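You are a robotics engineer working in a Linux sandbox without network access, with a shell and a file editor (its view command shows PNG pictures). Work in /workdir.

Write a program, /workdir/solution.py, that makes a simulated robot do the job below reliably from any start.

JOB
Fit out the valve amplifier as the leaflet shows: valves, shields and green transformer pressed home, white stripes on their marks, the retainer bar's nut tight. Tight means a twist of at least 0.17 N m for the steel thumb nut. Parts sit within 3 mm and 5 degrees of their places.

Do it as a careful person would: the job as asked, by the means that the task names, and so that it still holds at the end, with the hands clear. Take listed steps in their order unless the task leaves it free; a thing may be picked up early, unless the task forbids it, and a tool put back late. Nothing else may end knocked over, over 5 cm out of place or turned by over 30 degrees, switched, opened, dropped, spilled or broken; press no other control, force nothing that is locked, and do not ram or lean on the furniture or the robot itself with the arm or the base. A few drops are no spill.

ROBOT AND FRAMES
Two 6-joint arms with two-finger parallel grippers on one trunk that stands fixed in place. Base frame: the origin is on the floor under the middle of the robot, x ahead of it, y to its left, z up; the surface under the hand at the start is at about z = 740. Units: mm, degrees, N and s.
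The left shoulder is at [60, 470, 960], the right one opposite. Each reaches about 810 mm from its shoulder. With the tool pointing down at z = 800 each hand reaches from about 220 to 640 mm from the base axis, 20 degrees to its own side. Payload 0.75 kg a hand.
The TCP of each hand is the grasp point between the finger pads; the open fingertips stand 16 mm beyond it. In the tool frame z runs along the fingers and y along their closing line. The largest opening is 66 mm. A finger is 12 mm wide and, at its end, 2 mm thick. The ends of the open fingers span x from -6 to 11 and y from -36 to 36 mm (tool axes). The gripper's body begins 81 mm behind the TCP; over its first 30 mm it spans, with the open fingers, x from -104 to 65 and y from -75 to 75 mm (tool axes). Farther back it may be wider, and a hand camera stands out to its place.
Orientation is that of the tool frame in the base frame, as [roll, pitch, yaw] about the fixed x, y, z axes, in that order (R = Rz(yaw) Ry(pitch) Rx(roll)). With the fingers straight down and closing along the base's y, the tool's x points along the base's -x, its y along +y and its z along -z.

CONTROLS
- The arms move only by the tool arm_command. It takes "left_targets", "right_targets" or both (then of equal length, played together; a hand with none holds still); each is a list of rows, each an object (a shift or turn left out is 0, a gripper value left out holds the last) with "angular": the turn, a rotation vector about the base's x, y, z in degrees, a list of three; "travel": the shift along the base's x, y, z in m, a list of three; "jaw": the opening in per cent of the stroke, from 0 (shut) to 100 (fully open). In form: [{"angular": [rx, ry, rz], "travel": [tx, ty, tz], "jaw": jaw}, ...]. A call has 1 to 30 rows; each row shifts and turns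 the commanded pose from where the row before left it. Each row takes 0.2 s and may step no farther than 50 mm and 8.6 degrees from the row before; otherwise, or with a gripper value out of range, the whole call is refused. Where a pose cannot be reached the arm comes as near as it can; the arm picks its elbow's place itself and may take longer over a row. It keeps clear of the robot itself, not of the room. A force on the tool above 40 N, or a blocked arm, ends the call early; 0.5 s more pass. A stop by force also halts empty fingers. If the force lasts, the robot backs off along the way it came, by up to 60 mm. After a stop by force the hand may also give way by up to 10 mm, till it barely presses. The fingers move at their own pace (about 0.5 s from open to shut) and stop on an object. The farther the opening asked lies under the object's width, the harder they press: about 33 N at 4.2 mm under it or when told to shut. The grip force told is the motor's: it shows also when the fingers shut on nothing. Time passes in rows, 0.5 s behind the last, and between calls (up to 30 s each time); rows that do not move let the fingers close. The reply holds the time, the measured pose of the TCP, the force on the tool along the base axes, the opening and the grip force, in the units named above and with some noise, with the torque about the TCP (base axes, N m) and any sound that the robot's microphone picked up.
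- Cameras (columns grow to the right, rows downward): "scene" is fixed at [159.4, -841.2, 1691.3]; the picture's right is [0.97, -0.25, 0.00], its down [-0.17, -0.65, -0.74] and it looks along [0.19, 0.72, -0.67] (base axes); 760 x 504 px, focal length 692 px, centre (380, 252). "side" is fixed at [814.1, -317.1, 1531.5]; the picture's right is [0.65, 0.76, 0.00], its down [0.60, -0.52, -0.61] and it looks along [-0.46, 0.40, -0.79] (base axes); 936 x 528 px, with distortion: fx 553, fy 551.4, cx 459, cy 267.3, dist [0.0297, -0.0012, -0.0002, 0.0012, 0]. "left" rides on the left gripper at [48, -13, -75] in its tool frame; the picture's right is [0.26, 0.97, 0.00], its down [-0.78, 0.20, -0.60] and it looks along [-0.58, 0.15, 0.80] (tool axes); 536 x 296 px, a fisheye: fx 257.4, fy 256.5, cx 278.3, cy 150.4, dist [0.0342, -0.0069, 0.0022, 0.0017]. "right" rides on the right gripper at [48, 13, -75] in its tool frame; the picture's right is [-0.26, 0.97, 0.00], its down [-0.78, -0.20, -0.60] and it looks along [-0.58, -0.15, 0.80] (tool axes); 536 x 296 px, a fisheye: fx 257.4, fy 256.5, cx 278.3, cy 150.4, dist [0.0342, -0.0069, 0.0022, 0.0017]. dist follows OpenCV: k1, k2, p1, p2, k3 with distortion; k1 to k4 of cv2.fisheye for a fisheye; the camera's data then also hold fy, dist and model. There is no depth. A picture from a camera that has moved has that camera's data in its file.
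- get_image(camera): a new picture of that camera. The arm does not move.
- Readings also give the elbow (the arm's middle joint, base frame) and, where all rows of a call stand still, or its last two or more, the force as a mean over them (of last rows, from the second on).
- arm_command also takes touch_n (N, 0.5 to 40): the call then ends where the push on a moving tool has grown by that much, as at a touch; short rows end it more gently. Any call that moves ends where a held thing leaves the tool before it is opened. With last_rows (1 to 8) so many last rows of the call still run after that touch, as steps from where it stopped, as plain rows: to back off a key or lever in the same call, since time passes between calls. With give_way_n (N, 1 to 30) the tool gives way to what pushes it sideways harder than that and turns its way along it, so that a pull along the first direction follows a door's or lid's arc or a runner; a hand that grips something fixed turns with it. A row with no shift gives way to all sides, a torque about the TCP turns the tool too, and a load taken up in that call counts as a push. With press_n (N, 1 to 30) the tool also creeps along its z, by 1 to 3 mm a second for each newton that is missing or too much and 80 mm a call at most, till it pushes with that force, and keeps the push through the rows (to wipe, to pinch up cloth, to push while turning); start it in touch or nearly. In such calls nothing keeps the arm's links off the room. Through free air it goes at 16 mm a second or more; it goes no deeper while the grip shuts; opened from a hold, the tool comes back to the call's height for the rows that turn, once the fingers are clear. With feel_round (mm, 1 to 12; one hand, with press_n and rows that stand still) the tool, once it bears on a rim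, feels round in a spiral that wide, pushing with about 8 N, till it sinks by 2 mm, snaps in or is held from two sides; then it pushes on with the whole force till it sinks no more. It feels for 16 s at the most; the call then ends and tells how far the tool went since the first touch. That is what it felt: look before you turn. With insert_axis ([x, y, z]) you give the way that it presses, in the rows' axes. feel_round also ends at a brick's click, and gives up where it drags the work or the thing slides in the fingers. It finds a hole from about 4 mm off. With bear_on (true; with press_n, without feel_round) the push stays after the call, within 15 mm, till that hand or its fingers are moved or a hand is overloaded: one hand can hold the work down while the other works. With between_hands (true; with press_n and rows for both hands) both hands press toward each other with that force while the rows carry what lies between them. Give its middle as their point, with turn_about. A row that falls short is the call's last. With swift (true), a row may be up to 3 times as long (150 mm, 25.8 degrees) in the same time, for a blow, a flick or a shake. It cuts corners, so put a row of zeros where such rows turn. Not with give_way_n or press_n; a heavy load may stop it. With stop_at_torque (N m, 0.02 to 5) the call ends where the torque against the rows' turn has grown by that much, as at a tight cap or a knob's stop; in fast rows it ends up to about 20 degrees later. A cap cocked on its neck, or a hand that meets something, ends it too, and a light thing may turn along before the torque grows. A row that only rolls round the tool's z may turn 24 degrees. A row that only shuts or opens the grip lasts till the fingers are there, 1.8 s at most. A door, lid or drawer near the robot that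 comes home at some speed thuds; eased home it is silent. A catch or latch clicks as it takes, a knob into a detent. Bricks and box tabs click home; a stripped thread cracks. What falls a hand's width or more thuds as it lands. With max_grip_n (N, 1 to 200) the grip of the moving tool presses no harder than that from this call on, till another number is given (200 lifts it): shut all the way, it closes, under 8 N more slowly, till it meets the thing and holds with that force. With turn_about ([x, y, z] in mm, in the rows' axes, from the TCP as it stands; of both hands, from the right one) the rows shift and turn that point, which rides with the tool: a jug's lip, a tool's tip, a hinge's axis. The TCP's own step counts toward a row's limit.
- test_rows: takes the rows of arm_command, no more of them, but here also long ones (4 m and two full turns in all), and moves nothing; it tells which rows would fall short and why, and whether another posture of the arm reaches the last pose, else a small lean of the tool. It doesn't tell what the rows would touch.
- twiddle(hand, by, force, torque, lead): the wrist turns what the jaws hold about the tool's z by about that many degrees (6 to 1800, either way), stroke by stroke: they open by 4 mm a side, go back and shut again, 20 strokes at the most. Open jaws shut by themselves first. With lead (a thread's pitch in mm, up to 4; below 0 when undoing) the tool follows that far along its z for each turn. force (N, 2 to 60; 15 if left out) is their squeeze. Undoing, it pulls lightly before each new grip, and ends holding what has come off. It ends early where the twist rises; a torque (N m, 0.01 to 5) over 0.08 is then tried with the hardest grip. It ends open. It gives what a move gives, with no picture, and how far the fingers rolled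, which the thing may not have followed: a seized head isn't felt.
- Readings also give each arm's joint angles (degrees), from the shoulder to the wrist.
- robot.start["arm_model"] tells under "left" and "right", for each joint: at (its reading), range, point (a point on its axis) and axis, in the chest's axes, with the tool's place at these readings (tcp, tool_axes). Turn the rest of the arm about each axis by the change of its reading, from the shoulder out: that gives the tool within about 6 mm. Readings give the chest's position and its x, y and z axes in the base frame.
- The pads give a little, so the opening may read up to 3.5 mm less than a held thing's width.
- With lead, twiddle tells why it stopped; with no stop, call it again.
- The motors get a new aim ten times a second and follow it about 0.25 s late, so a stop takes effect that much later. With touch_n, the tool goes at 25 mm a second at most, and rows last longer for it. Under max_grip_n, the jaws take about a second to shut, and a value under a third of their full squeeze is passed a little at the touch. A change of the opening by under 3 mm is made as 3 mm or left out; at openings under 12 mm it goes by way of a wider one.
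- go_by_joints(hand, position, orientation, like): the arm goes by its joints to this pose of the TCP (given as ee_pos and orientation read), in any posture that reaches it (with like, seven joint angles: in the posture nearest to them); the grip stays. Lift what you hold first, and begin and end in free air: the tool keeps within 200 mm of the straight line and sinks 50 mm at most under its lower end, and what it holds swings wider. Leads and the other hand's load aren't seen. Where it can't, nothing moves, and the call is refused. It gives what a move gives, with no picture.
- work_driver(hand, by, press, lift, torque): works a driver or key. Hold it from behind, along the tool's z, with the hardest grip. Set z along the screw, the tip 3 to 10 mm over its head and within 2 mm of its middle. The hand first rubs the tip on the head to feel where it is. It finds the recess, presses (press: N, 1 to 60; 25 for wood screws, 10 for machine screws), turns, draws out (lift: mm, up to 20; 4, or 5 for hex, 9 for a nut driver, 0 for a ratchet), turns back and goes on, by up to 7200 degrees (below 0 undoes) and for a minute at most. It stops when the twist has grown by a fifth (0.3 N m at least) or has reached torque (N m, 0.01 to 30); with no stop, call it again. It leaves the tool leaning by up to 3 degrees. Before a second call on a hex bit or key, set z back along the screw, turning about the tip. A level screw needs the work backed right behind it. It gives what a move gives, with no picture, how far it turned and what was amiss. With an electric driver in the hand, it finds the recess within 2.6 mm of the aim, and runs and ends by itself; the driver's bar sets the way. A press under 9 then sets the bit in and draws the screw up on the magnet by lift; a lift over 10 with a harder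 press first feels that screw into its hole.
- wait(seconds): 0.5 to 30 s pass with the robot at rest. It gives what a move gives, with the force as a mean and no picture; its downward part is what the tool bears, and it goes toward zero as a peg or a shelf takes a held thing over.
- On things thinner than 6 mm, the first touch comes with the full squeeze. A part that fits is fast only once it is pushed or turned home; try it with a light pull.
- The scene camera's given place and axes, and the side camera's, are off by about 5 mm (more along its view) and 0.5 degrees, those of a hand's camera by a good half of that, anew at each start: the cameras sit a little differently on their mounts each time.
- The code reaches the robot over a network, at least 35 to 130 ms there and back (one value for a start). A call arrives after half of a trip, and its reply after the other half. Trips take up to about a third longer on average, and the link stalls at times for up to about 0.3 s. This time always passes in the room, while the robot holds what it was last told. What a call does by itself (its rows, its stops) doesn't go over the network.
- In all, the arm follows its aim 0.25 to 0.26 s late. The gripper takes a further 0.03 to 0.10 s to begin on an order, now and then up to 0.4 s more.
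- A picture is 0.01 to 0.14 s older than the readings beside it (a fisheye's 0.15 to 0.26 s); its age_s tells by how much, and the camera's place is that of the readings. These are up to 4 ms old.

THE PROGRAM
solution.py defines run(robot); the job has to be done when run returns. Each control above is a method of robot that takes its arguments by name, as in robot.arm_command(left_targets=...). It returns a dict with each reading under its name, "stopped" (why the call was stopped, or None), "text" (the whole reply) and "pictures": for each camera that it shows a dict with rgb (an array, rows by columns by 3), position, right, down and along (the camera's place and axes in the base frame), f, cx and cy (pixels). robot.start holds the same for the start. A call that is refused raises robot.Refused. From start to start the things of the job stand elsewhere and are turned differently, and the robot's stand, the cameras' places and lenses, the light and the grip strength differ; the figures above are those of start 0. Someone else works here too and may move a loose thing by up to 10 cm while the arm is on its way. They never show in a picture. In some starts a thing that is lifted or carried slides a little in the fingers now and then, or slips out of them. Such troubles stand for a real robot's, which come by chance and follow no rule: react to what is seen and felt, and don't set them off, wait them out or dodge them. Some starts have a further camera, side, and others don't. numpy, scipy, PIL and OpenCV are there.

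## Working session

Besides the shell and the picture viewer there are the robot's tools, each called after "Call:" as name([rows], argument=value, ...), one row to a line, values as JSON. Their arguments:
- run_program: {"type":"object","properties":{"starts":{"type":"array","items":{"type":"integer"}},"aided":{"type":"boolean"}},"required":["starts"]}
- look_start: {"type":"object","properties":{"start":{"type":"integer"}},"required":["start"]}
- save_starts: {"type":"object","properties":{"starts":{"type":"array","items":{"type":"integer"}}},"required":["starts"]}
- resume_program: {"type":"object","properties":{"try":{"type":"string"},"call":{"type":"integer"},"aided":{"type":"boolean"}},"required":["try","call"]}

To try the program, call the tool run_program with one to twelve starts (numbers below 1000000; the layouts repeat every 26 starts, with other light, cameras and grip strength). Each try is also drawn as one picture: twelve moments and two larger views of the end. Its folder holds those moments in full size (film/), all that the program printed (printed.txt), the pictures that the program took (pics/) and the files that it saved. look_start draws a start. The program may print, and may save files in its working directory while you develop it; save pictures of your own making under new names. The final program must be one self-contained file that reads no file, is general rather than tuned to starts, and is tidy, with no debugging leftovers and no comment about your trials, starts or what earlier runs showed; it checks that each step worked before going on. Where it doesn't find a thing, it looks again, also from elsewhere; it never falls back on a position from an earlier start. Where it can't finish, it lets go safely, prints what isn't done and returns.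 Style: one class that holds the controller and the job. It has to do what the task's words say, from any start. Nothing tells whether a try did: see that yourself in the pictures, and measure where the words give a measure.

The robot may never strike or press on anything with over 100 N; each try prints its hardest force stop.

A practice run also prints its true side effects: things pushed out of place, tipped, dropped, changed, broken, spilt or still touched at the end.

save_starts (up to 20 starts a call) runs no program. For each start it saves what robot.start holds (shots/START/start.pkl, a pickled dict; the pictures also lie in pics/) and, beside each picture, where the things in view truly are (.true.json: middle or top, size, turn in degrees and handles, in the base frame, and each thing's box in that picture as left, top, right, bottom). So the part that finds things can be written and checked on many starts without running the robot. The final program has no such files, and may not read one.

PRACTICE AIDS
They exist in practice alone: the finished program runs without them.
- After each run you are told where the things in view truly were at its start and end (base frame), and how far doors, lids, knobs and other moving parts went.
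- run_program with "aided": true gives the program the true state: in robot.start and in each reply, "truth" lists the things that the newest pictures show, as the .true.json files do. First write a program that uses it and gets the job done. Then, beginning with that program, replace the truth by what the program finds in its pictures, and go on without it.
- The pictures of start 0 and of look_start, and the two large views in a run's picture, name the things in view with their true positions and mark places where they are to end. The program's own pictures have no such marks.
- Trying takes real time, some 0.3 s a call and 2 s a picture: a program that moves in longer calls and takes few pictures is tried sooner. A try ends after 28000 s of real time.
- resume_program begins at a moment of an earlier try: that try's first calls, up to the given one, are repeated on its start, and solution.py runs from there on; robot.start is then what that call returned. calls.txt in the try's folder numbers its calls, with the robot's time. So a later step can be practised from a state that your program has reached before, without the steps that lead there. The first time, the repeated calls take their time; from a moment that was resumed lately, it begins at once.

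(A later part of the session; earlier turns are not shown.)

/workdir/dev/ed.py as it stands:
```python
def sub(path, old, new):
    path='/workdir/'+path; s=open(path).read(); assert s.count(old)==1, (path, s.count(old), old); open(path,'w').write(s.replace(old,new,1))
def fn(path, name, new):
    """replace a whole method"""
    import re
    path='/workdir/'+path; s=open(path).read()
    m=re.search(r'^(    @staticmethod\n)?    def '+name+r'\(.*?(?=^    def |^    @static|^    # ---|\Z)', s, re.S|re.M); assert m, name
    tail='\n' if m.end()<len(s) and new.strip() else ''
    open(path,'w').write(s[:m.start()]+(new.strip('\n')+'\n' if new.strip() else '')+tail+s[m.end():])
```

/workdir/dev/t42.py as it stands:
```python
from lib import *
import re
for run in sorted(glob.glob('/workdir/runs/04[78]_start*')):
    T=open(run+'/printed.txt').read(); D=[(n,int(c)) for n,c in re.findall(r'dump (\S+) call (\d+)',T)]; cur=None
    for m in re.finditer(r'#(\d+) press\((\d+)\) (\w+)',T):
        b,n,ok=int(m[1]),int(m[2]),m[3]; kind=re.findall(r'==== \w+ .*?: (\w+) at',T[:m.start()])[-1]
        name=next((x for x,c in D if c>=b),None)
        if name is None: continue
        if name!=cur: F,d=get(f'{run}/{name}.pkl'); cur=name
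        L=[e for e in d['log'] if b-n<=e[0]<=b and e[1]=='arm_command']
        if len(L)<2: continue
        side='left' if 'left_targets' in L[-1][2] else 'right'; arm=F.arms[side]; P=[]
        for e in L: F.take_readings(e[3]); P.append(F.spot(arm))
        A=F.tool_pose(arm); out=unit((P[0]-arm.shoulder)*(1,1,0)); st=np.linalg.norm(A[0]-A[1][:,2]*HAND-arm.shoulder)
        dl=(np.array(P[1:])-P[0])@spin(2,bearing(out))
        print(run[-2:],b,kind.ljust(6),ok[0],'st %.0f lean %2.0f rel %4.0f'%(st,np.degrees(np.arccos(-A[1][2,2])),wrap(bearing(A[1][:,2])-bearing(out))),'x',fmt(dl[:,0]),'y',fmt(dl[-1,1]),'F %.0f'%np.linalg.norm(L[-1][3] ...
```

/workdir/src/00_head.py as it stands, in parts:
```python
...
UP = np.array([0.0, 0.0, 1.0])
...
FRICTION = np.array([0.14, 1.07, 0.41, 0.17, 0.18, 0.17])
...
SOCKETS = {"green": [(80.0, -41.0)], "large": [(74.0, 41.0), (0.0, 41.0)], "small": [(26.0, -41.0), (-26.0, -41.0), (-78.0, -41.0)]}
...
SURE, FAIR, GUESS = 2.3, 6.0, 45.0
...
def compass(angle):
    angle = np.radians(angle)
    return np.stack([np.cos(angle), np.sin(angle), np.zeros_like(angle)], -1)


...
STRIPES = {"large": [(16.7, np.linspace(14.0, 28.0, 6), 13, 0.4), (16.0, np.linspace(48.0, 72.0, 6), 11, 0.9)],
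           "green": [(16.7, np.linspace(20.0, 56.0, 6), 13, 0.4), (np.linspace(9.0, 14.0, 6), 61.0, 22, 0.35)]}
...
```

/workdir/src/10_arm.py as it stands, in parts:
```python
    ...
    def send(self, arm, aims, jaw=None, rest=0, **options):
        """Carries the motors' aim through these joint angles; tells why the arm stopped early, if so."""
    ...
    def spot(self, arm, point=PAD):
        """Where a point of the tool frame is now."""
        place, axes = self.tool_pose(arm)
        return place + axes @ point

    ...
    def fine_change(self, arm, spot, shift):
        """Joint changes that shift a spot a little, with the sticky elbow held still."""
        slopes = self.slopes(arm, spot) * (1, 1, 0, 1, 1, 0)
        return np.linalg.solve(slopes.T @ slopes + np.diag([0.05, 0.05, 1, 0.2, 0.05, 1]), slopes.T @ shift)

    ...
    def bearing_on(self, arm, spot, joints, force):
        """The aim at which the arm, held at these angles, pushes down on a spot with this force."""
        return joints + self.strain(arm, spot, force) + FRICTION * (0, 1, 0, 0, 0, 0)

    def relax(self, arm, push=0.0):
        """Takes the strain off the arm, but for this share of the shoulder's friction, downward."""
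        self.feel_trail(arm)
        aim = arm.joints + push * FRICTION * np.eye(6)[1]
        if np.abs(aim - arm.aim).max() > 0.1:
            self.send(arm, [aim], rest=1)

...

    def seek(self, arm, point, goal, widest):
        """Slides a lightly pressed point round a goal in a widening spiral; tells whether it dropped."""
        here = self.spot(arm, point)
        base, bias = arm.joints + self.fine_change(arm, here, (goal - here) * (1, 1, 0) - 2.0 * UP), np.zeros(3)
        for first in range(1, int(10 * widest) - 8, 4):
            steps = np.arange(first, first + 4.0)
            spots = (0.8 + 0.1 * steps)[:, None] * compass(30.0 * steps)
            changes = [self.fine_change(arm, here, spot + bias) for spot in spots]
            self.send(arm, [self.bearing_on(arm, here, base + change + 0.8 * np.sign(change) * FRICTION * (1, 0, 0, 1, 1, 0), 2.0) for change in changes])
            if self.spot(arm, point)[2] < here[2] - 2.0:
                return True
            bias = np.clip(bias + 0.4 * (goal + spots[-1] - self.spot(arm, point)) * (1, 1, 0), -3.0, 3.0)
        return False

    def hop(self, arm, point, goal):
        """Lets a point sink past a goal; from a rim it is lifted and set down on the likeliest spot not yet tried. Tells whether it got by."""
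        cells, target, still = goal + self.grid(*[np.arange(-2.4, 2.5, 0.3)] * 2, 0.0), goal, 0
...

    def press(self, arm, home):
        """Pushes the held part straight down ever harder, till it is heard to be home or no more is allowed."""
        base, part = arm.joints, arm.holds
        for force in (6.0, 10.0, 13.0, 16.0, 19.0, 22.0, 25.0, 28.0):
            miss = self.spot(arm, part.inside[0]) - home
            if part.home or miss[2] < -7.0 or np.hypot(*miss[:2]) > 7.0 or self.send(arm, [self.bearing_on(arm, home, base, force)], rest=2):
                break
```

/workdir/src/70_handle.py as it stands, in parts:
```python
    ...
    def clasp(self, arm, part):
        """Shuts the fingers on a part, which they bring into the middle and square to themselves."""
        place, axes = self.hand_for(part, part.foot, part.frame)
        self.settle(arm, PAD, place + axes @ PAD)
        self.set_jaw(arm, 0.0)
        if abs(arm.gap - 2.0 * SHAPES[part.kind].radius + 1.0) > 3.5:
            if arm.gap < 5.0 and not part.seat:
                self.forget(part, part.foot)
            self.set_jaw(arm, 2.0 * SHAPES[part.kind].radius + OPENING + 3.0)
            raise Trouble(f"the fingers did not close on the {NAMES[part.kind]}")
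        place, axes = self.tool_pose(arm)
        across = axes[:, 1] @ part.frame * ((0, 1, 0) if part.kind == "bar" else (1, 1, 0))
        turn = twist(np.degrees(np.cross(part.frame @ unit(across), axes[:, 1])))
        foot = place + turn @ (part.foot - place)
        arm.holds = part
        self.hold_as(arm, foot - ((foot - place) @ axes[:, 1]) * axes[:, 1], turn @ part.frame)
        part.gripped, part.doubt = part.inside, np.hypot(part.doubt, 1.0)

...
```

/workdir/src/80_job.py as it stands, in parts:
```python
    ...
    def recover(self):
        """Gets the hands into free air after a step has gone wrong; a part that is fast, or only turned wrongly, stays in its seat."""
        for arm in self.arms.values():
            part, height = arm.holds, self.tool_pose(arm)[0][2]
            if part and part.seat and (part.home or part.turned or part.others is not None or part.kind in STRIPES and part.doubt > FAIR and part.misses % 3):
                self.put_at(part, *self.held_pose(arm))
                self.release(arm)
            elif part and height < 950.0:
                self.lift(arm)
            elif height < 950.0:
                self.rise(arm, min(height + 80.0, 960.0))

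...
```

```bash
cd /workdir/dev; export PYTHONPATH=$PYTHONPATH:.; python3 - <<'E'
from ed import *
fn('src/10_arm.py','seek','''
    def seek(self, arm, point, goal, widest):
        """Slides a lightly pressed point round a goal in a widening spiral; tells whether it dropped."""
        here = self.spot(arm, point)
        base, bias = arm.joints + self.fine_change(arm, here, (goal - here) * (1, 1, 0) - 2.0 * UP), np.zeros(3)
        for first in range(1, int(10 * widest) - 8, 2):
            steps = np.arange(first, first + 2.0)
            spots = (0.8 + 0.1 * steps)[:, None] * compass(30.0 * steps)
            changes = [self.fine_change(arm, here, spot + bias) for spot in spots]
            self.send(arm, [self.bearing_on(arm, here, base + change + 0.8 * np.sign(change) * FRICTION * (1, 0, 0, 1, 1, 0), 2.0) for change in changes])
            if self.spot(arm, point)[2] < here[2] - 1.8:
                self.relax(arm, 1.0)
                return True
            bias = np.clip(bias + 0.25 * (goal + spots[-1] - self.spot(arm, point)) * (1, 1, 0), -3.0, 3.0)
        return False
''')
fn('src/10_arm.py','press','''
    def press(self, arm, home):
        """Pushes the held part straight down ever harder, till it is heard to be home, begins to lean, or no more is allowed."""
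        base, part = arm.joints, arm.holds
        start = self.spot(arm, part.inside[0])
        for force in (6.0, 10.0, 13.0, 16.0, 19.0, 22.0, 25.0, 28.0):
            place = self.spot(arm, part.inside[0])
            if part.home or place[2] < home[2] - 7.0 or np.hypot(*(place - start)[:2]) > 2.6 or self.send(arm, [self.bearing_on(arm, home, base, force)], rest=2):
                break
        if not part.home:
            self.relax(arm, 0.8)
''')
sub('src/80_job.py','''a part that is fast, or only turned wrongly, stays in its seat."""''','''a part that is fast, or only needs a new grip, stays in its seat."""''')
sub('src/80_job.py','part.kind in STRIPES and part.doubt > FAIR and part.misses % 3','part.kind in SOCKETS and part.doubt > FAIR and part.misses % 3')
sub('src/70_handle.py','if arm.gap < 5.0 and not part.seat:','if arm.gap < 5.0:')
E
python3 t42.py 2>&1 | awk '{print}' | grep -v "^view\|^m[0-9]" | head -70; python3 build.py e18.py
```

```text
27 110 small  T st 556 lean 41 rel  -61 x [-0.1,-0.2,-0.8,-0.8,-0.4] y -0. F 29
27 145 small  T st 564 lean 10 rel  -33 x [-0.1,0.1,0.1,0.1,-0.3] y -0.4 F 23
27 287 small  F st 558 lean 40 rel  -80 x [-1.2] y 0.7 F 16
27 308 small  T st 562 lean 36 rel  -81 x [-0.1,0.,0.6,0.8,1.9] y 0.7 F 25
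27 592 large  F st 556 lean 15 rel  174 x [0.1,0.2,0.7,0.6,0.7,0.7,1.3,1.2] y 0.3 F 40
27 633 large  F st 546 lean 14 rel  143 x [0.1,0.2,0.4,0.1,0.2,0.3,0.3,0.3] y 0.1 F 2
29 168 large  T st 567 lean 46 rel  -17 x [-0.1,0.1,0.1,0.2] y -0.9 F 26
29 224 green  T st 575 lean 10 rel   42 x [0.1,0.4] y -0.5 F 14
29 320 small  T st 459 lean 39 rel  -38 x [0.,0.,-0.5,-0.6] y 0.3 F 25
29 356 small  T st 474 lean 14 rel  -17 x [0.,-0.,-0.2,-0.3,-0.4] y 0. F 26
29 395 small  T st 431 lean 24 rel  -40 x [-0.,-0.1,-0.3,-0.4,-0.5] y 0.2 F 27
29 461 large  T st 537 lean 19 rel    2 x [-0.1,-0.,-0.2,-0.1] y 0.1 F 21
29 499 shield T st 509 lean 14 rel   -8 x [-0.3,-0.6,-1.2] y 0.2 F 21
29 543 shield T st 478 lean 15 rel  -32 x [0.1,0.1,-0.,-0.3] y 0.5 F 20
29 579 shield T st 447 lean 14 rel  -32 x [-0.1,-0.2,-0.5,-0.8] y 0.6 F 22
30 111 small  T st 559 lean 15 rel   62 x [0.,-0.1,0.,-0.2] y 0.1 F 26
30 175 small  T st 555 lean 49 rel  -55 x [-0.,-0.1,-0.,-0.2] y -0.3 F 27
30 286 small  T st 556 lean 60 rel  -43 x [-0.,0.2,0.] y -0.5 F 23
30 338 green  T st 522 lean 16 rel  -54 x [0.2,0.3,1.9] y 0.6 F 17
30 357 green  T st 504 lean 15 rel   17 x [0.,0.] y -0.4 F 22
30 448 large  T st 547 lean 20 rel    4 x [0.1,0.1,-0.2,-0.4] y 0.3 F 24
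30 506 large  T st 508 lean 31 rel   -6 x [-0.2,-0.4,-0.] y -0.4 F 20
30 558 shield T st 505 lean 26 rel   -0 x [-0.,0.1,-0.,-0.7] y -0.4 F 24
30 597 shield T st 446 lean 16 rel    7 x [-0.,-0.1,-0.2] y 0.1 F 19
30 630 shield T st 494 lean 15 rel  -29 x [-0.1,0.,-0.1] y 0.1 F 23
31 165 green  T st 589 lean 30 rel  -75 x [0.2] y -0.7 F 24
31 209 small  T st 574 lean 40 rel   42 x [-0.1,-0.3,-0.2,-0.4] y -0. F 25
31 248 small  T st 575 lean 17 rel    1 x [0.4,0.3,0.3,0.2,-0.] y -0.9 F 27
31 291 small  T st 564 lean 15 rel   49 x [-0.1,-0.1,-0.,-0.1] y 0.6 F 33
31 348 large  T st 581 lean 15 rel   66 x [0.5,0.6,0.8,0.5] y 0. F 32
31 410 large  T st 562 lean 20 rel  -93 x [0.3,0.3,0.4,0.5] y 0.6 F 28
31 477 small  T st 581 lean 35 rel   41 x [0.1,0.1,0.,0.] y -0.1 F 23
31 522 shield T st 577 lean 40 rel   44 x [-0.2,-0.7,-0.7] y -0. F 19
31 573 shield T st 549 lean 34 rel   44 x [0.1,0.1,-0.5] y -0.9 F 21
31 614 shield T st 554 lean 14 rel   39 x [-0.6,-0.7,-1.,-1.6] y -1.1 F 22
35 106 small  T st 540 lean 39 rel  -37 x [-0.2,-0.3,-0.4,-0.2] y 0.2 F 20
35 220 large  T st 535 lean 35 rel  -22 x [0.2,0.3,0.3,0.3,0.3] y 0.5 F 27
35 246 large  T st 541 lean 34 rel   27 x [-0.2,-0.2,-0.3,-0.3] y -0.1 F 20
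35 361 green  T st 567 lean 15 rel  -59 x [0.1,0.1,-0.2] y 0.4 F 23
35 398 small  T st 587 lean 30 rel   12 x [0.1,-0.,-0.2,-0.4] y -0. F 23
35 441 small  T st 364 lean 40 rel  -36 x [0.,0.1,0.2,0.3] y -0.6 F 25
35 533 large  T st 530 lean 15 rel   -5 x [0.2,0.4,0.5,0.5] y -0.3 F 25
35 570 shield T st 489 lean 14 rel  -19 x [0.2,-0.,0.3] y -0.2 F 20
35 610 shield T st 461 lean 13 rel  -32 x [0.2,0.2,0.2,-0.5] y -0.1 F 24
35 647 shield T st 437 lean 14 rel  -53 x [0.1,0.1,0.1,-0.3] y -0.1 F 27
36 469 green  T st 574 lean 40 rel   32 x [0.4,0.3] y 0.5 F 20
36 511 small  T st 556 lean 25 rel   -2 x [0.,-0.5,-0.6,-1.,-0.6] y -0. F 25
36 547 small  T st 559 lean 19 rel  -34 x [-0.,0.1,0.3,-0.1] y -0.2 F 33
36 583 small  T st 558 lean  9 rel  -48 x [0.1,0.3,0.3,0.3] y -0.1 F 30
37 227 large  F st 533 lean 39 rel   -1 x [-0.6,-0.7,-0.8,-0.9,-0.9,-0.7] y -0.7 F 9
37 325 large  T st 536 lean 40 rel  -12 x [0.2,0.1,0.9] y 2.2 F 20
37 347 large  T st 561 lean 40 rel  -34 x [-0.1,-0.1,-0.3,-0.3] y 0. F 30
37 394 green  T st 594 lean 31 rel   63 x [-0.3,-0.5,-1.9] y 0. F 26
37 437 small  T st 571 lean 46 rel  -18 x [-0.1,-0.2,-0.4] y -0.2 F 24
37 475 small  T st 494 lean 15 rel  -18 x [-0.1,-0.2,-0.3,-0.5,-0.6] y 0.4 F 25
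37 510 small  T st 450 lean 14 rel  -23 x [0.,0.,-0.1,-0.1] y 0.3 F 20
37 701 large  T st 536 lean 20 rel   13 x [-0.,0.1,0.1,0.2] y 1. F 26
37 737 shield T st 537 lean 14 rel   -2 x [0.2,0.4,-0.6] y -0.1 F 23
37 775 shield T st 492 lean 14 rel  -12 x [0.,-0.2,-0.5] y -0.1 F 21
37 819 shield T st 440 lean 15 rel    9 x [0.,0.,-1.1] y 0.2 F 17
38 136 large  T st 570 lean 40 rel  -14 x [0.2,0.1,0.,-0.1] y 0.2 F 22
38 214 green  T st 547 lean 45 rel  -45 x [0.,0.8] y -0.3 F 23
38 258 small  T st 489 lean 20 rel  -23 x [-0.1,-0.4,-0.5,-0.5,-0.4] y -0.4 F 26
38 296 small  T st 417 lean 39 rel  -37 x [-0.2,-0.2,-0.3,-0.7] y -0.3 F 26
38 333 small  T st 450 lean 14 rel  -45 x [-0.,0.2,0.2,0.2,-0.] y 0.3 F 30
38 428 large  T st 559 lean 19 rel  -54 x [0.1,-0.1,-0.,-0.5] y -1.7 F 23
38 485 shield T st 510 lean 14 rel  -32 x [0.1,0.2,-0.2] y -0.2 F 22
38 525 shield T st 474 lean 14 rel  -35 x [0.1,0.1,0.3] y -0. F 27
38 566 shield T st 447 lean 15 rel  -47 x [0.2,0.2,-0.3] y -0.3 F 24
40 179 large  T st 534 lean 40 rel  -12 x [-0.1,0.,-0.5,-0.1] y 0.6 F 24
```

Call:
run_program(starts=[32,39,41,44,47,48,49,50,51,28,62,68], aided=true)

```text
start 32: the program ran to its end; ended at 768 s after 356 calls; force stops 1, the hardest at 40 N; side effects: none; picture: runs/052_start32/film.png
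truly, at the start (base frame, mm): valve amplifier middle [526.0, 155.0, 822.0], turned -85.0 degrees; retainer bar middle [341.0, -123.0, 756.0], turned -88.0 degrees; large valve middle [647.0, 65.0, 787.0], turned 175.0 degrees; large valve middle [313.0, 41.0, 787.0], turned -3.0 degrees; small valve middle [611.0, -5.0, 750.0], turned 80.0 degrees; small valve middle [406.0, -135.0, 750.0], turned 92.0 degrees; small valve middle [394.0, -23.0, 751.0], turned 39.0 degrees; green transformer middle [449.0, -80.0, 781.0], turned -73.0 degrees; valve shield middle [368.0, 260.0, 773.0], turned 15.0 degrees; valve shield middle [349.0, 184.0, 773.0], turned 149.0 degrees; valve shield middle [403.0, 75.0, 773.0], turned 41.0 degrees; steel thumb nut middle [362.0, 26.0, 747.0], turned 74.0 degrees; orange block middle [460.0, 313.0, 765.0], turned -94.0 degrees; teal block middle [460.0, 387.0, 777.0], turned -98.0 degrees; short cream block middle [380.0, 313.0, 752.0], turned -90.0 degrees; tall brown block middle [540.0, 387.0, 790.0], turned -97.0 degrees
truly, at the end (base frame, mm): valve amplifier middle [521.0, 153.0, 822.0], turned -87.0 degrees; retainer bar middle [341.0, -123.0, 756.0], turned -88.0 degrees; large valve middle [647.0, 66.0, 787.0], turned 175.0 degrees; large valve middle [561.0, 155.0, 840.0], turned -88.0 degrees; small valve middle [611.0, -5.0, 750.0], turned 80.0 degrees; small valve middle [480.0, 125.0, 824.0], turned -163.0 degrees; small valve middle [478.0, 177.0, 824.0], turned -81.0 degrees; green transformer middle [483.0, 71.0, 823.0], turned -85.0 degrees; valve shield middle [368.0, 260.0, 773.0], turned 15.0 degrees; valve shield middle [349.0, 184.0, 773.0], turned 149.0 degrees; valve shield middle [403.0, 75.0, 773.0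], turned 41.0 degrees; steel thumb nut middle [362.0, 26.0, 747.0], turned 74.0 degrees; teal block middle [460.0, 387.0, 777.0], turned -98.0 degrees; short cream block middle [380.0, 387.0, 752.0], turned -97.0 degrees; tall brown block middle [540.0, 387.0, 790.0], turned -97.0 degrees; short cream block middle [380.0, 313.0, 752.0], turned -90.0 degrees
ge [0.1,1.9,-2.1,0.4,0.] gap 19.4
  #313 touch_down(5) [1.8,0.4,13.5]
  #316 advance(31) state vaam:822/-87 lava:840/-88 smva:824 grtr:823/-85
dump m10 call 316 t 667.9
  #316 next_move(0) ==== small (-26.0, -41.0): small at [330.,86.,741.] left merit 10.5 lean 15 head -108 h 43 aside None t 668
  #321 confirm(0) v0 score 1.05 moved [3.9,-1.1,-1.5] z 740.0 tilt [0.3,0.4]
  #327 confirm(0) v1 score 1.02 moved [-0.2,0.,0.2] z 740.2 tilt [0.2,0.7]
  #330 inspect(1) v2 share 0.85/0.86 change [0.2,1.2,0.6,-0.5,-0.1] gap 19.4
  #332 inspect(1) v3 share 0.62/0.76 change [0.1,0.6,0.7,-1.1,-0.] gap 19.4
  #332 sight_again(0) fit 0.76 share 0.78 n 100 off [-3.6,-2.,-1.6] [-0.8,-0.8,-2.1] | true-est (tool x,y,z) [0.7,0.6,-3.3] tilt 1 est [0.9,1.7]
  #334 inspect(1) v4 share 0.77/0.77 change [0.,1.6,0.4,-0.6,0.] gap 19.4
  #334 sight_again(0) fit 0.77 share 0.70 n 163 off [-5.2,-1.2,-0.2] [0.,-0.3,-2.6] | true-est (tool x,y,z) [-0.1,-1.,-0.6] tilt 1 est [-0.8,-1.2]
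  #336 aim_over(1) [0.9,-1.1,5.9]
  #339 touch_down(3) [0.6,0.1,-1.]
  #341 touch_down(2) [0.6,-0.,1.8]
  #343 touch_down(2) [0.2,0.1,2.]
   HEARD 348 ['heard: snap']
  #348 press(5) True [-0.4,1.,-1.] turn -142.1 from -142.0
  #351 advance(35) state vaam:822/-87 lava:840/-88 smva:824 smva:824 grtr:823/-85
dump m11 call 351 t 731.4
  #351 next_move(0) ==== small (-78.0, -41.0): small at [583.,-8.,752.] right merit -18.8 lean 120 head -11 h 25 aside [408.,-117.,750.] t 731
  advance raised: neither hand can take the small valve to its place
small valve: neither hand can take the small valve to its place
Traceback (most recent call last):
  File "solution.py", line 2434, in run
    F.work()
    ~~~~~~^^
  File "solution.py", line 2124, in work
    self.advance(*step)
    ~~~~~~~~~~~~^^^^^^^
  File "solution.py", line 2329, in g
    n = getattr(self.robot, 'n', 0); st = before(self, *a, **k) if before else None
                                          ~~~~~~^^^^^^^^^^^^^^^
  File "solution.py", line 2386, in pre
    if sum(F.failures.values()) > Log.cap: raise RuntimeError('cap')
                                           ^^^^^^^^^^^^^^^^^^^^^^^^^
RuntimeError: cap
dump m12 call 352 t 761.8
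END {('large', (74.0, 41.0)): 3, ('small', (26.0, -41.0)): 1, ('large', (0.0, 41.0)): 2, ('small', (-78.0, -41.0)): 1} left [('large', (74.0, 41.0)), ('small', (-78.0, -41.0)), ('shield', (26.0, -41.0)), ('shield', (-26.0, -41.0)), ('shield', (-78.0, -41.0)), ('bar', (37.0, 41.0)), ('nut', (37.0, 41.0))] real 1430 cpu 280

start 39: the program ran to its end; ended at 1441 s after 936 calls; force stops 0; side effects: none; picture: runs/052_start39/film.png
truly, at the start (base frame, mm): valve amplifier middle [510.0, 13.0, 822.0], turned -86.0 degrees; retainer bar middle [363.0, -177.0, 756.0], turned -84.0 degrees; large valve middle [308.0, -193.0, 787.0], turned 169.0 degrees; large valve middle [587.0, -227.0, 798.0], turned -41.0 degrees; small valve middle [301.0, -115.0, 768.0], turned 108.0 degrees; small valve middle [640.0, -214.0, 768.0], turned -173.0 degrees; small valve middle [340.0, -88.0, 768.0], turned -109.0 degrees; green transformer middle [437.0, -224.0, 781.0], turned -66.0 degrees; valve shield middle [326.0, 175.0, 773.0], turned -114.0 degrees; valve shield middle [380.0, 14.0, 773.0], turned 105.0 degrees; valve shield middle [365.0, 108.0, 773.0], turned 118.0 degrees; steel thumb nut middle [430.0, 161.0, 747.0], turned 93.0 degrees; mixer faceplate middle [515.0, -375.0, 751.0], turned -88.0 degrees; short cream block middle [380.0, 213.0, 752.0], turned -90.0 degrees; valve rack middle [512.0, -196.0, 751.0], turned -91.0 degrees; orange block middle [460.0, 213.0, 765.0], turned -94.0 degrees
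truly, at the end (base frame, mm): valve amplifier middle [510.0, 13.0, 822.0], turned -86.0 degrees; retainer bar middle [553.0, -21.0, 888.0], turned -87.0 degrees; large valve middle [555.0, -58.0, 840.0], turned -86.0 degrees; large valve middle [550.0, 16.0, 840.0], turned -88.0 degrees; small valve middle [463.0, 88.0, 824.0], turned 114.0 degrees; small valve middle [470.0, -16.0, 824.0], turned -168.0 degrees; small valve middle [466.0, 36.0, 824.0], turned -77.0 degrees; green transformer middle [474.0, -70.0, 823.0], turned -87.0 degrees; valve shield middle [463.0, 88.0, 823.0], turned -159.0 degrees; valve shield middle [470.0, -16.0, 823.0], turned 132.0 degrees; valve shield middle [466.0, 36.0, 823.0], turned 8.0 degrees; steel thumb nut middle [553.0, -21.0, 899.0], turned -123.0 degrees; teal block middle [460.0, 287.0, 777.0], turned -98.0 degrees; short cream block middle [380.0, 287.0, 752.0], turned -97.0 degrees; tall brown block middle [540.0, 287.0, 790.0], turned -97.0 degrees; dowelled board middle [530.0, 430.0, 755.0], turned -90.0 degrees
(1) -72.0 turn 47.5 off [0.2,0.3,0.5] Tz 0.21
  #805 settle(1) MISS [-1.3,0.1,-1.5]
  #806 regrip(10) 76 gap 24.6
  #807 swivel(1) -76.0 turn -28.8 off [0.5,-0.,0.7] Tz 0.21
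  #815 regrip(8) 72 gap 22.6
  #816 swivel(1) -72.0 turn -101.2 off [0.5,-0.1,0.7] Tz 0.24
  #826 regrip(10) 72 gap 24.2
  #827 swivel(1) -72.0 turn -173.1 off [-0.2,-0.1,0.9] Tz 0.25
  #835 regrip(8) 76 gap 24.2
  #836 swivel(1) -76.0 turn 110.6 off [-0.1,0.2,0.5] Tz 0.18
  #843 touch_down(1) [-0.8,-1.9,-8.]
  #845 regrip(9) 76 gap 23.0
  #846 swivel(1) -76.0 turn 34.5 off [0.3,-0.,0.6] Tz -0.13
  #853 touch_down(1) [-0.8,-1.6,-2.8]
  #857 regrip(11) 76 gap 24.2
  #858 swivel(1) -76.0 turn -41.4 off [-0.6,-0.2,0.2] Tz 0.25
  #866 regrip(8) 76 gap 24.6
  #867 swivel(1) -76.0 turn -117.8 off [0.3,0.1,0.6] Tz 0.21
  #877 regrip(10) 76 gap 23.8
  #878 swivel(1) -76.0 turn 165.9 off [-0.5,0.1,0.4] Tz 0.23
  #886 regrip(8) 76 gap 24.2
  #887 swivel(1) -76.0 turn 89.7 off [0.2,-0.,0.5] Tz 0.21
  #897 regrip(10) 76 gap 24.6
  #898 swivel(1) -76.0 turn 13.6 off [0.3,0.1,0.7] Tz 0.24
  #906 regrip(8) 76 gap 23.4
  #907 swivel(1) -76.0 turn -62.6 off [0.5,0.1,0.5] Tz 0.22
  #914 settle(1) MISS [-0.6,-0.2,2.7]
  #916 regrip(9) 80 gap 23.0
  swivel raised: the right arm was stopped: stopped in row 13 (right hand): the torque grew by the amount asked; the commanded pose is now the measured one
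  #917 stroke(1) STOP stopped in row 13 (right hand): the torque grew by the amount asked; the commanded pose is now the measured one turned -68 -80.0 turn -131.0 off [0.3,-0.1,0.4] Tz -0.30
  #926 regrip(9) 60 gap 24.2
  swivel raised: the right arm was stopped: stopped in row 4 (right hand): the torque grew by the amount asked; the commanded pose is now the measured one
  #927 stroke(1) STOP stopped in row 4 (right hand): the torque grew by the amount asked; the commanded pose is now the measured one turned -15 -68.0 turn -146.2 off [-0.5,-0.3,-0.2] Tz -0.23
  swivel raised: the right arm was stopped: stopped in row 3 (right hand): the torque grew by the amount asked; the commanded pose is now the measured one
  #928 stroke(1) STOP stopped in row 3 (right hand): the torque grew by the amount asked; the commanded pose is now the measured one turned -3 -52.0 turn -149.5 off [-0.4,-0.6,-0.3] Tz -0.34
  #931 advance(362) state vaam:822/-86 reba:888/-87 lava:840/-86 lava:840/-88 smva:824 smva:824 smva:824 grtr:823/-87 vash:823 vash:823 vash:823 stnu:899
dump m13 call 931 t 1433.5
END {} left [] real 2523 cpu 98

start 41: the program ran to its end; ended at 1656 s after 1007 calls; force stops 0; side effects: none; picture: runs/052_start41/film.png
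truly, at the start (base frame, mm): valve amplifier middle [571.0, -12.0, 822.0], turned -174.0 degrees; retainer bar middle [341.0, -229.0, 756.0], turned -97.0 degrees; large valve middle [661.0, -315.0, 787.0], turned -13.0 degrees; large valve middle [530.0, -165.0, 787.0], turned 105.0 degrees; small valve middle [382.0, -224.0, 750.0], turned 128.0 degrees; small valve middle [596.0, -355.0, 768.0], turned 103.0 degrees; small valve middle [311.0, -224.0, 768.0], turned -75.0 degrees; green transformer middle [427.0, -178.0, 770.0], turned 164.0 degrees; valve shield middle [625.0, -143.0, 773.0], turned -33.0 degrees; valve shield middle [350.0, 32.0, 773.0], turned -131.0 degrees; valve shield middle [404.0, -89.0, 773.0], turned -117.0 degrees; steel thumb nut middle [350.0, -102.0, 747.0], turned -91.0 degrees; short cream block middle [380.0, 113.0, 752.0], turned -90.0 degrees; short cream block middle [380.0, 187.0, 752.0], turned -97.0 degrees; orange block middle [460.0, 113.0, 765.0], turned -94.0 degrees; teal block middle [460.0, 187.0, 777.0], turned -98.0 degrees
truly, at the end (base frame, mm): valve amplifier middle [571.0, -12.0, 822.0], turned -174.0 degrees; retainer bar middle [537.0, -56.0, 888.0], turned 6.0 degrees; large valve middle [502.0, -59.0, 840.0], turned -174.0 degrees; large valve middle [575.0, -52.0, 840.0], turned -174.0 degrees; small valve middle [541.0, 27.0, 824.0], turned 79.0 degrees; small valve middle [644.0, 38.0, 824.0], turned 153.0 degrees; small valve middle [593.0, 33.0, 824.0], turned 146.0 degrees; green transformer middle [487.0, 22.0, 823.0], turned -174.0 degrees; valve shield middle [541.0, 27.0, 823.0], turned -68.0 degrees; valve shield middle [593.0, 33.0, 823.0], turned -141.0 degrees; valve shield middle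 [644.0, 38.0, 823.0], turned -59.0 degrees; steel thumb nut middle [538.0, -55.0, 899.0], turned -79.0 degrees; teal block middle [460.0, 473.0, 777.0], turned -89.0 degrees; short cream block middle [380.0, 473.0, 752.0], turned -93.0 degrees; mixer faceplate middle [515.0, -475.0, 751.0], turned -88.0 degrees; dowelled board middle [530.0, 330.0, 755.0], turned -90.0 degrees
1] Tz 0.18
  #894 regrip(10) 84 gap 22.8
  #895 swivel(1) -84.0 turn -119.3 off [0.1,0.,0.2] Tz 0.14
  #906 regrip(11) 80 gap 24.0
  #907 swivel(1) -80.0 turn 160.4 off [0.4,0.1,-0.] Tz 0.04
  #916 regrip(9) 84 gap 24.3
  #917 swivel(1) -84.0 turn 76.3 off [0.5,-0.2,0.1] Tz 0.14
  #925 regrip(8) 84 gap 24.3
  #926 swivel(1) -84.0 turn -8.1 off [0.1,0.,-0.2] Tz 0.16
  #935 regrip(9) 84 gap 24.3
  #936 swivel(1) -84.0 turn -91.9 off [0.2,-0.1,0.2] Tz 0.15
  #944 regrip(8) 84 gap 24.3
  #945 swivel(1) -84.0 turn -176.1 off [0.2,0.,0.2] Tz 0.15
  #956 regrip(11) 88 gap 24.3
  #957 swivel(1) -88.0 turn 95.7 off [0.1,-0.1,-0.] Tz 0.18
  #965 regrip(8) 88 gap 24.3
  #966 swivel(1) -88.0 turn 7.7 off [1.5,-0.1,-0.4] Tz 0.15
  #975 regrip(9) 88 gap 22.8
  #976 swivel(1) -88.0 turn -80.2 off [0.2,-0.,0.2] Tz 0.21
  #985 regrip(9) 84 gap 23.4
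  swivel raised: the right arm was stopped: stopped in row 4 (right hand): the torque grew by the amount asked; the commanded pose is now the measured one
  #986 stroke(1) STOP stopped in row 4 (right hand): the torque grew by the amount asked; the commanded pose is now the measured one turned -18 -84.0 turn -98.4 off [-0.1,-0.2,0.3] Tz -0.05
  swivel raised: the right arm was stopped: stopped in row 11 (right hand): the torque grew by the amount asked; the commanded pose is now the measured one
  #987 stroke(1) STOP stopped in row 11 (right hand): the torque grew by the amount asked; the commanded pose is now the measured one turned -54 -64.0 turn -152.4 off [0.4,0.1,-1.8] Tz -0.28
  #997 regrip(10) 72 gap 24.3
  swivel raised: the right arm was stopped: stopped in row 9 (right hand): the torque grew by the amount asked; the commanded pose is now the measured one
  #998 stroke(1) STOP stopped in row 9 (right hand): the torque grew by the amount asked; the commanded pose is now the measured one turned -42 -80.0 turn 165.4 off [-3.5,-3.3,-0.7] Tz -0.05
  swivel raised: the right arm was stopped: stopped in row 3 (right hand): the torque grew by the amount asked; the commanded pose is now the measured one
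  #999 stroke(1) STOP stopped in row 3 (right hand): the torque grew by the amount asked; the commanded pose is now the measured one turned -4 -40.0 turn 161.5 off [-3.7,-2.5,-0.8] Tz -0.19
  #1002 advance(301) state vaam:822/-174 reba:888/6 lava:840/-174 lava:840/-174 smva:824 smva:824 smva:824 grtr:823/-174 vash:823 vash:823 vash:823 stnu:899
dump m18 call 1002 t 1649.0
END {('large', (0.0, 41.0)): 2} left [] real 2889 cpu 186

start 44: the program ran to its end; ended at 1362 s after 909 calls; force stops 0; side effects: none; picture: runs/052_start44/film.png
truly, at the start (base frame, mm): valve amplifier middle [436.0, 163.0, 822.0], turned -88.0 degrees; retainer bar middle [307.0, -29.0, 756.0], turned -83.0 degrees; large valve middle [622.0, 44.0, 787.0], turned -12.0 degrees; large valve middle [543.0, -61.0, 798.0], turned -40.0 degrees; small valve middle [300.0, 294.0, 768.0], turned -100.0 degrees; small valve middle [338.0, 37.0, 750.0], turned 60.0 degrees; small valve middle [608.0, -51.0, 768.0], turned 104.0 degrees; green transformer middle [257.0, 25.0, 770.0], turned 86.0 degrees; valve shield middle [559.0, 58.0, 773.0], turned 106.0 degrees; valve shield middle [562.0, 206.0, 773.0], turned 44.0 degrees; valve shield middle [472.0, 313.0, 773.0], turned -85.0 degrees; steel thumb nut middle [289.0, 153.0, 747.0], turned 11.0 degrees; wooden rest middle [307.0, -28.0, 746.0], turned 1.0 degrees; valve rack middle [468.0, -31.0, 751.0], turned -90.0 degrees; mixer faceplate middle [465.0, -225.0, 751.0], turned -88.0 degrees; short cream block middle [330.0, 363.0, 752.0], turned -90.0 degrees
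truly, at the end (base frame, mm): valve amplifier middle [436.0, 163.0, 822.0], turned -88.0 degrees; retainer bar middle [309.0, -34.0, 756.0], turned -68.0 degrees; large valve middle [478.0, 90.0, 840.0], turned -89.0 degrees; large valve middle [476.0, 164.0, 840.0], turned -89.0 degrees; small valve middle [394.0, 136.0, 824.0], turned -68.0 degrees; small valve middle [391.0, 240.0, 824.0], turned -139.0 degrees; small valve middle [393.0, 188.0, 824.0], turned 172.0 degrees; green transformer middle [396.0, 82.0, 823.0], turned -91.0 degrees; valve shield middle [392.0, 240.0, 823.0], turned -142.0 degrees; valve shield middle [394.0, 136.0, 823.0], turned 89.0 degrees; valve shield middle [393.0, 188.0, 823.0], turned -99.0 degrees; steel thumb nut middle [289.0, 153.0, 747.0], turned 11.0 degrees; teal block middle [410.0, 437.0, 777.0], turned -98.0 degrees; tall brown block middle [490.0, 437.0, 790.0], turned -97.0 degrees; orange block middle [410.0, 363.0, 765.0], turned -94.0 degrees; short cream block middle [330.0, 437.0, 752.0], turned -97.0 degrees
 HEARD 640 ['heard: pop']
   SUSPECTS [('small', (-78.0, -41.0))]
   HEARD 643 ['heard: snap']
  #653 hop(19) True [-0.2,-0.1,-5.5]
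  #655 touch_down(2) [0.1,-0.1,-1.3]
   HEARD 658 ['heard: snap']
  #658 press(3) True [0.4,-0.1,-1.4] turn -157.9 from -157.4
  #661 advance(56) state vaam:822/-88 lava:840/-89 lava:840/-89 smva:824 smva:824 smva:824 grtr:823/-91 vash:823 vash:823 vash:823
dump m15 call 661 t 1074.6
  #661 next_move(0) ==== bar (37.0, 41.0): bar at [305.,-30.,752.] left merit 6.4 lean 15 head -83 h 11 aside None t 1075
  #664 confirm(0) v0 score 0.42 moved [0.,0.,0.] z 751.7 tilt [0.,-0.1]
  advance raised: a retainer bar is not where it was
retainer bar: a retainer bar is not where it was
dump m16 call 665 t 1081.6
  #737 confirm(0) v31 score 1.09 moved [-0.2,0.2,-1.3] z 738.9 tilt [0.,0.1]
  #737 look_again(72) nut[287.,152.,739.]1.09
  next_move raised: it is not to be seen
  advance raised: it is not to be seen
retainer bar: it is not to be seen
dump m17 call 737 t 1170.8
  #793 confirm(0) v21 score 1.20 moved [0.,-0.2,1.4] z 740.3 tilt [0.,0.2]
  #793 look_again(56) nut[287.,152.,740.]1.20
  next_move raised: it is not to be seen
  advance raised: it is not to be seen
retainer bar: it is not to be seen
dump m18 call 793 t 1232.8
  #849 confirm(0) v21 score 1.25 moved [0.3,0.1,-1.3] z 739.0 tilt [-0.,0.2]
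  #849 look_again(56) nut[287.,152.,739.]1.25
  next_move raised: it is not to be seen
  advance raised: it is not to be seen
retainer bar: it is not to be seen
dump m19 call 849 t 1294.5
  #905 confirm(0) v20 score 1.15 moved [-0.1,0.1,0.2] z 739.2 tilt [-0.1,0.2]
  #905 look_again(56) nut[287.,152.,739.]1.15
  next_move raised: it is not to be seen
  advance raised: it is not to be seen
retainer bar: it is not to be seen
Traceback (most recent call last):
  File "solution.py", line 2434, in run
    F.work()
    ~~~~~~^^
  File "solution.py", line 2124, in work
    self.advance(*step)
    ~~~~~~~~~~~~^^^^^^^
  File "solution.py", line 2329, in g
    n = getattr(self.robot, 'n', 0); st = before(self, *a, **k) if before else None
                                          ~~~~~~^^^^^^^^^^^^^^^
  File "solution.py", line 2386, in pre
    if sum(F.failures.values()) > Log.cap: raise RuntimeError('cap')
                                           ^^^^^^^^^^^^^^^^^^^^^^^^^
RuntimeError: cap
dump m20 call 905 t 1356.3
END {('large', (74.0, 41.0)): 2, ('bar', (37.0, 41.0)): 5} left [('bar', (37.0, 41.0)), ('nut', (37.0, 41.0))] real 2441 cpu 210

start 47: the program ran to its end; ended at 1375 s after 872 calls; force stops 0; side effects: none; picture: runs/052_start47/film.png
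truly, at the start (base frame, mm): valve amplifier middle [440.0, 66.0, 822.0], turned -90.0 degrees; retainer bar middle [302.0, -141.0, 756.0], turned -96.0 degrees; large valve middle [580.0, -20.0, 787.0], turned -89.0 degrees; large valve middle [630.0, -134.0, 787.0], turned 176.0 degrees; small valve middle [553.0, 46.0, 768.0], turned 109.0 degrees; small valve middle [252.0, -8.0, 768.0], turned 44.0 degrees; small valve middle [337.0, -113.0, 768.0], turned 98.0 degrees; green transformer middle [395.0, -164.0, 781.0], turned -68.0 degrees; valve shield middle [289.0, 190.0, 773.0], turned 68.0 degrees; valve shield middle [308.0, 77.0, 773.0], turned 39.0 degrees; valve shield middle [313.0, 139.0, 773.0], turned -4.0 degrees; steel thumb nut middle [313.0, -27.0, 747.0], turned -165.0 degrees; wooden rest middle [302.0, -141.0, 746.0], turned -6.0 degrees; orange block middle [410.0, 263.0, 765.0], turned -94.0 degrees; short cream block middle [330.0, 263.0, 752.0], turned -90.0 degrees; teal block middle [410.0, 337.0, 777.0], turned -98.0 degrees
truly, at the end (base frame, mm): valve amplifier middle [440.0, 66.0, 822.0], turned -90.0 degrees; retainer bar middle [481.0, 29.0, 888.0], turned -89.0 degrees; large valve middle [480.0, 66.0, 840.0], turned -90.0 degrees; large valve middle [481.0, -8.0, 840.0], turned -91.0 degrees; small valve middle [398.0, 40.0, 824.0], turned -152.0 degrees; small valve middle [398.0, 144.0, 824.0], turned 110.0 degrees; small valve middle [398.0, 92.0, 824.0], turned 121.0 degrees; green transformer middle [399.0, -14.0, 823.0], turned -90.0 degrees; valve shield middle [398.0, 144.0, 823.0], turned 87.0 degrees; valve shield middle [398.0, 92.0, 823.0], turned 2.0 degrees; valve shield middle [398.0, 40.0, 823.0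], turned -3.0 degrees; steel thumb nut middle [480.0, 29.0, 899.0], turned -176.0 degrees; teal block middle [410.0, 337.0, 777.0], turned -98.0 degrees; tall brown block middle [490.0, 337.0, 790.0], turned -97.0 degrees; short cream block middle [330.0, 337.0, 752.0], turned -97.0 degrees; open mixer middle [475.0, -540.0, 770.0], turned -90.0 degrees
13
  #697 regrip(9) 108 gap 24.2
  #698 swivel(1) -108.0 turn -13.8 off [0.2,0.4,-0.8] Tz 0.13
  #706 regrip(8) 108 gap 22.9
  #707 swivel(1) -108.0 turn -122.0 off [-0.,-0.1,-0.2] Tz 0.15
  #715 regrip(8) 108 gap 24.4
  #716 swivel(1) -108.0 turn 129.8 off [0.1,0.1,-0.4] Tz 0.15
  #724 regrip(8) 108 gap 22.8
  #725 swivel(1) -108.0 turn 21.7 off [-0.3,0.3,-0.7] Tz 0.13
  #736 regrip(11) 108 gap 24.4
  #737 swivel(1) -108.0 turn -86.3 off [0.1,0.3,-0.7] Tz 0.16
  #746 regrip(9) 108 gap 23.5
  #747 swivel(1) -108.0 turn 166.2 off [0.2,0.7,-0.8] Tz 0.19
  #755 regrip(8) 108 gap 24.3
  #756 swivel(1) -108.0 turn 57.8 off [-0.3,-0.,-0.8] Tz 0.13
  #766 regrip(10) 108 gap 23.7
  #767 swivel(1) -108.0 turn -50.3 off [0.1,0.9,-0.7] Tz 0.16
  #778 regrip(11) 104 gap 24.1
  #779 swivel(1) -104.0 turn -154.2 off [0.1,-0.,-0.4] Tz 0.06
  #788 regrip(9) 108 gap 24.2
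  #789 swivel(1) -108.0 turn 97.5 off [-0.4,0.4,-0.9] Tz 0.09
  #797 regrip(8) 108 gap 22.8
  #798 swivel(1) -108.0 turn -10.2 off [0.,0.4,-0.9] Tz 0.13
  #806 regrip(8) 108 gap 24.4
  #807 swivel(1) -108.0 turn -118.1 off [0.2,0.3,-0.7] Tz 0.17
  #815 regrip(8) 108 gap 22.9
  #816 swivel(1) -108.0 turn 134.0 off [-0.4,0.4,-0.6] Tz 0.17
  #828 regrip(12) 104 gap 24.1
  #829 swivel(1) -104.0 turn 30.1 off [0.4,1.,-1.] Tz 0.16
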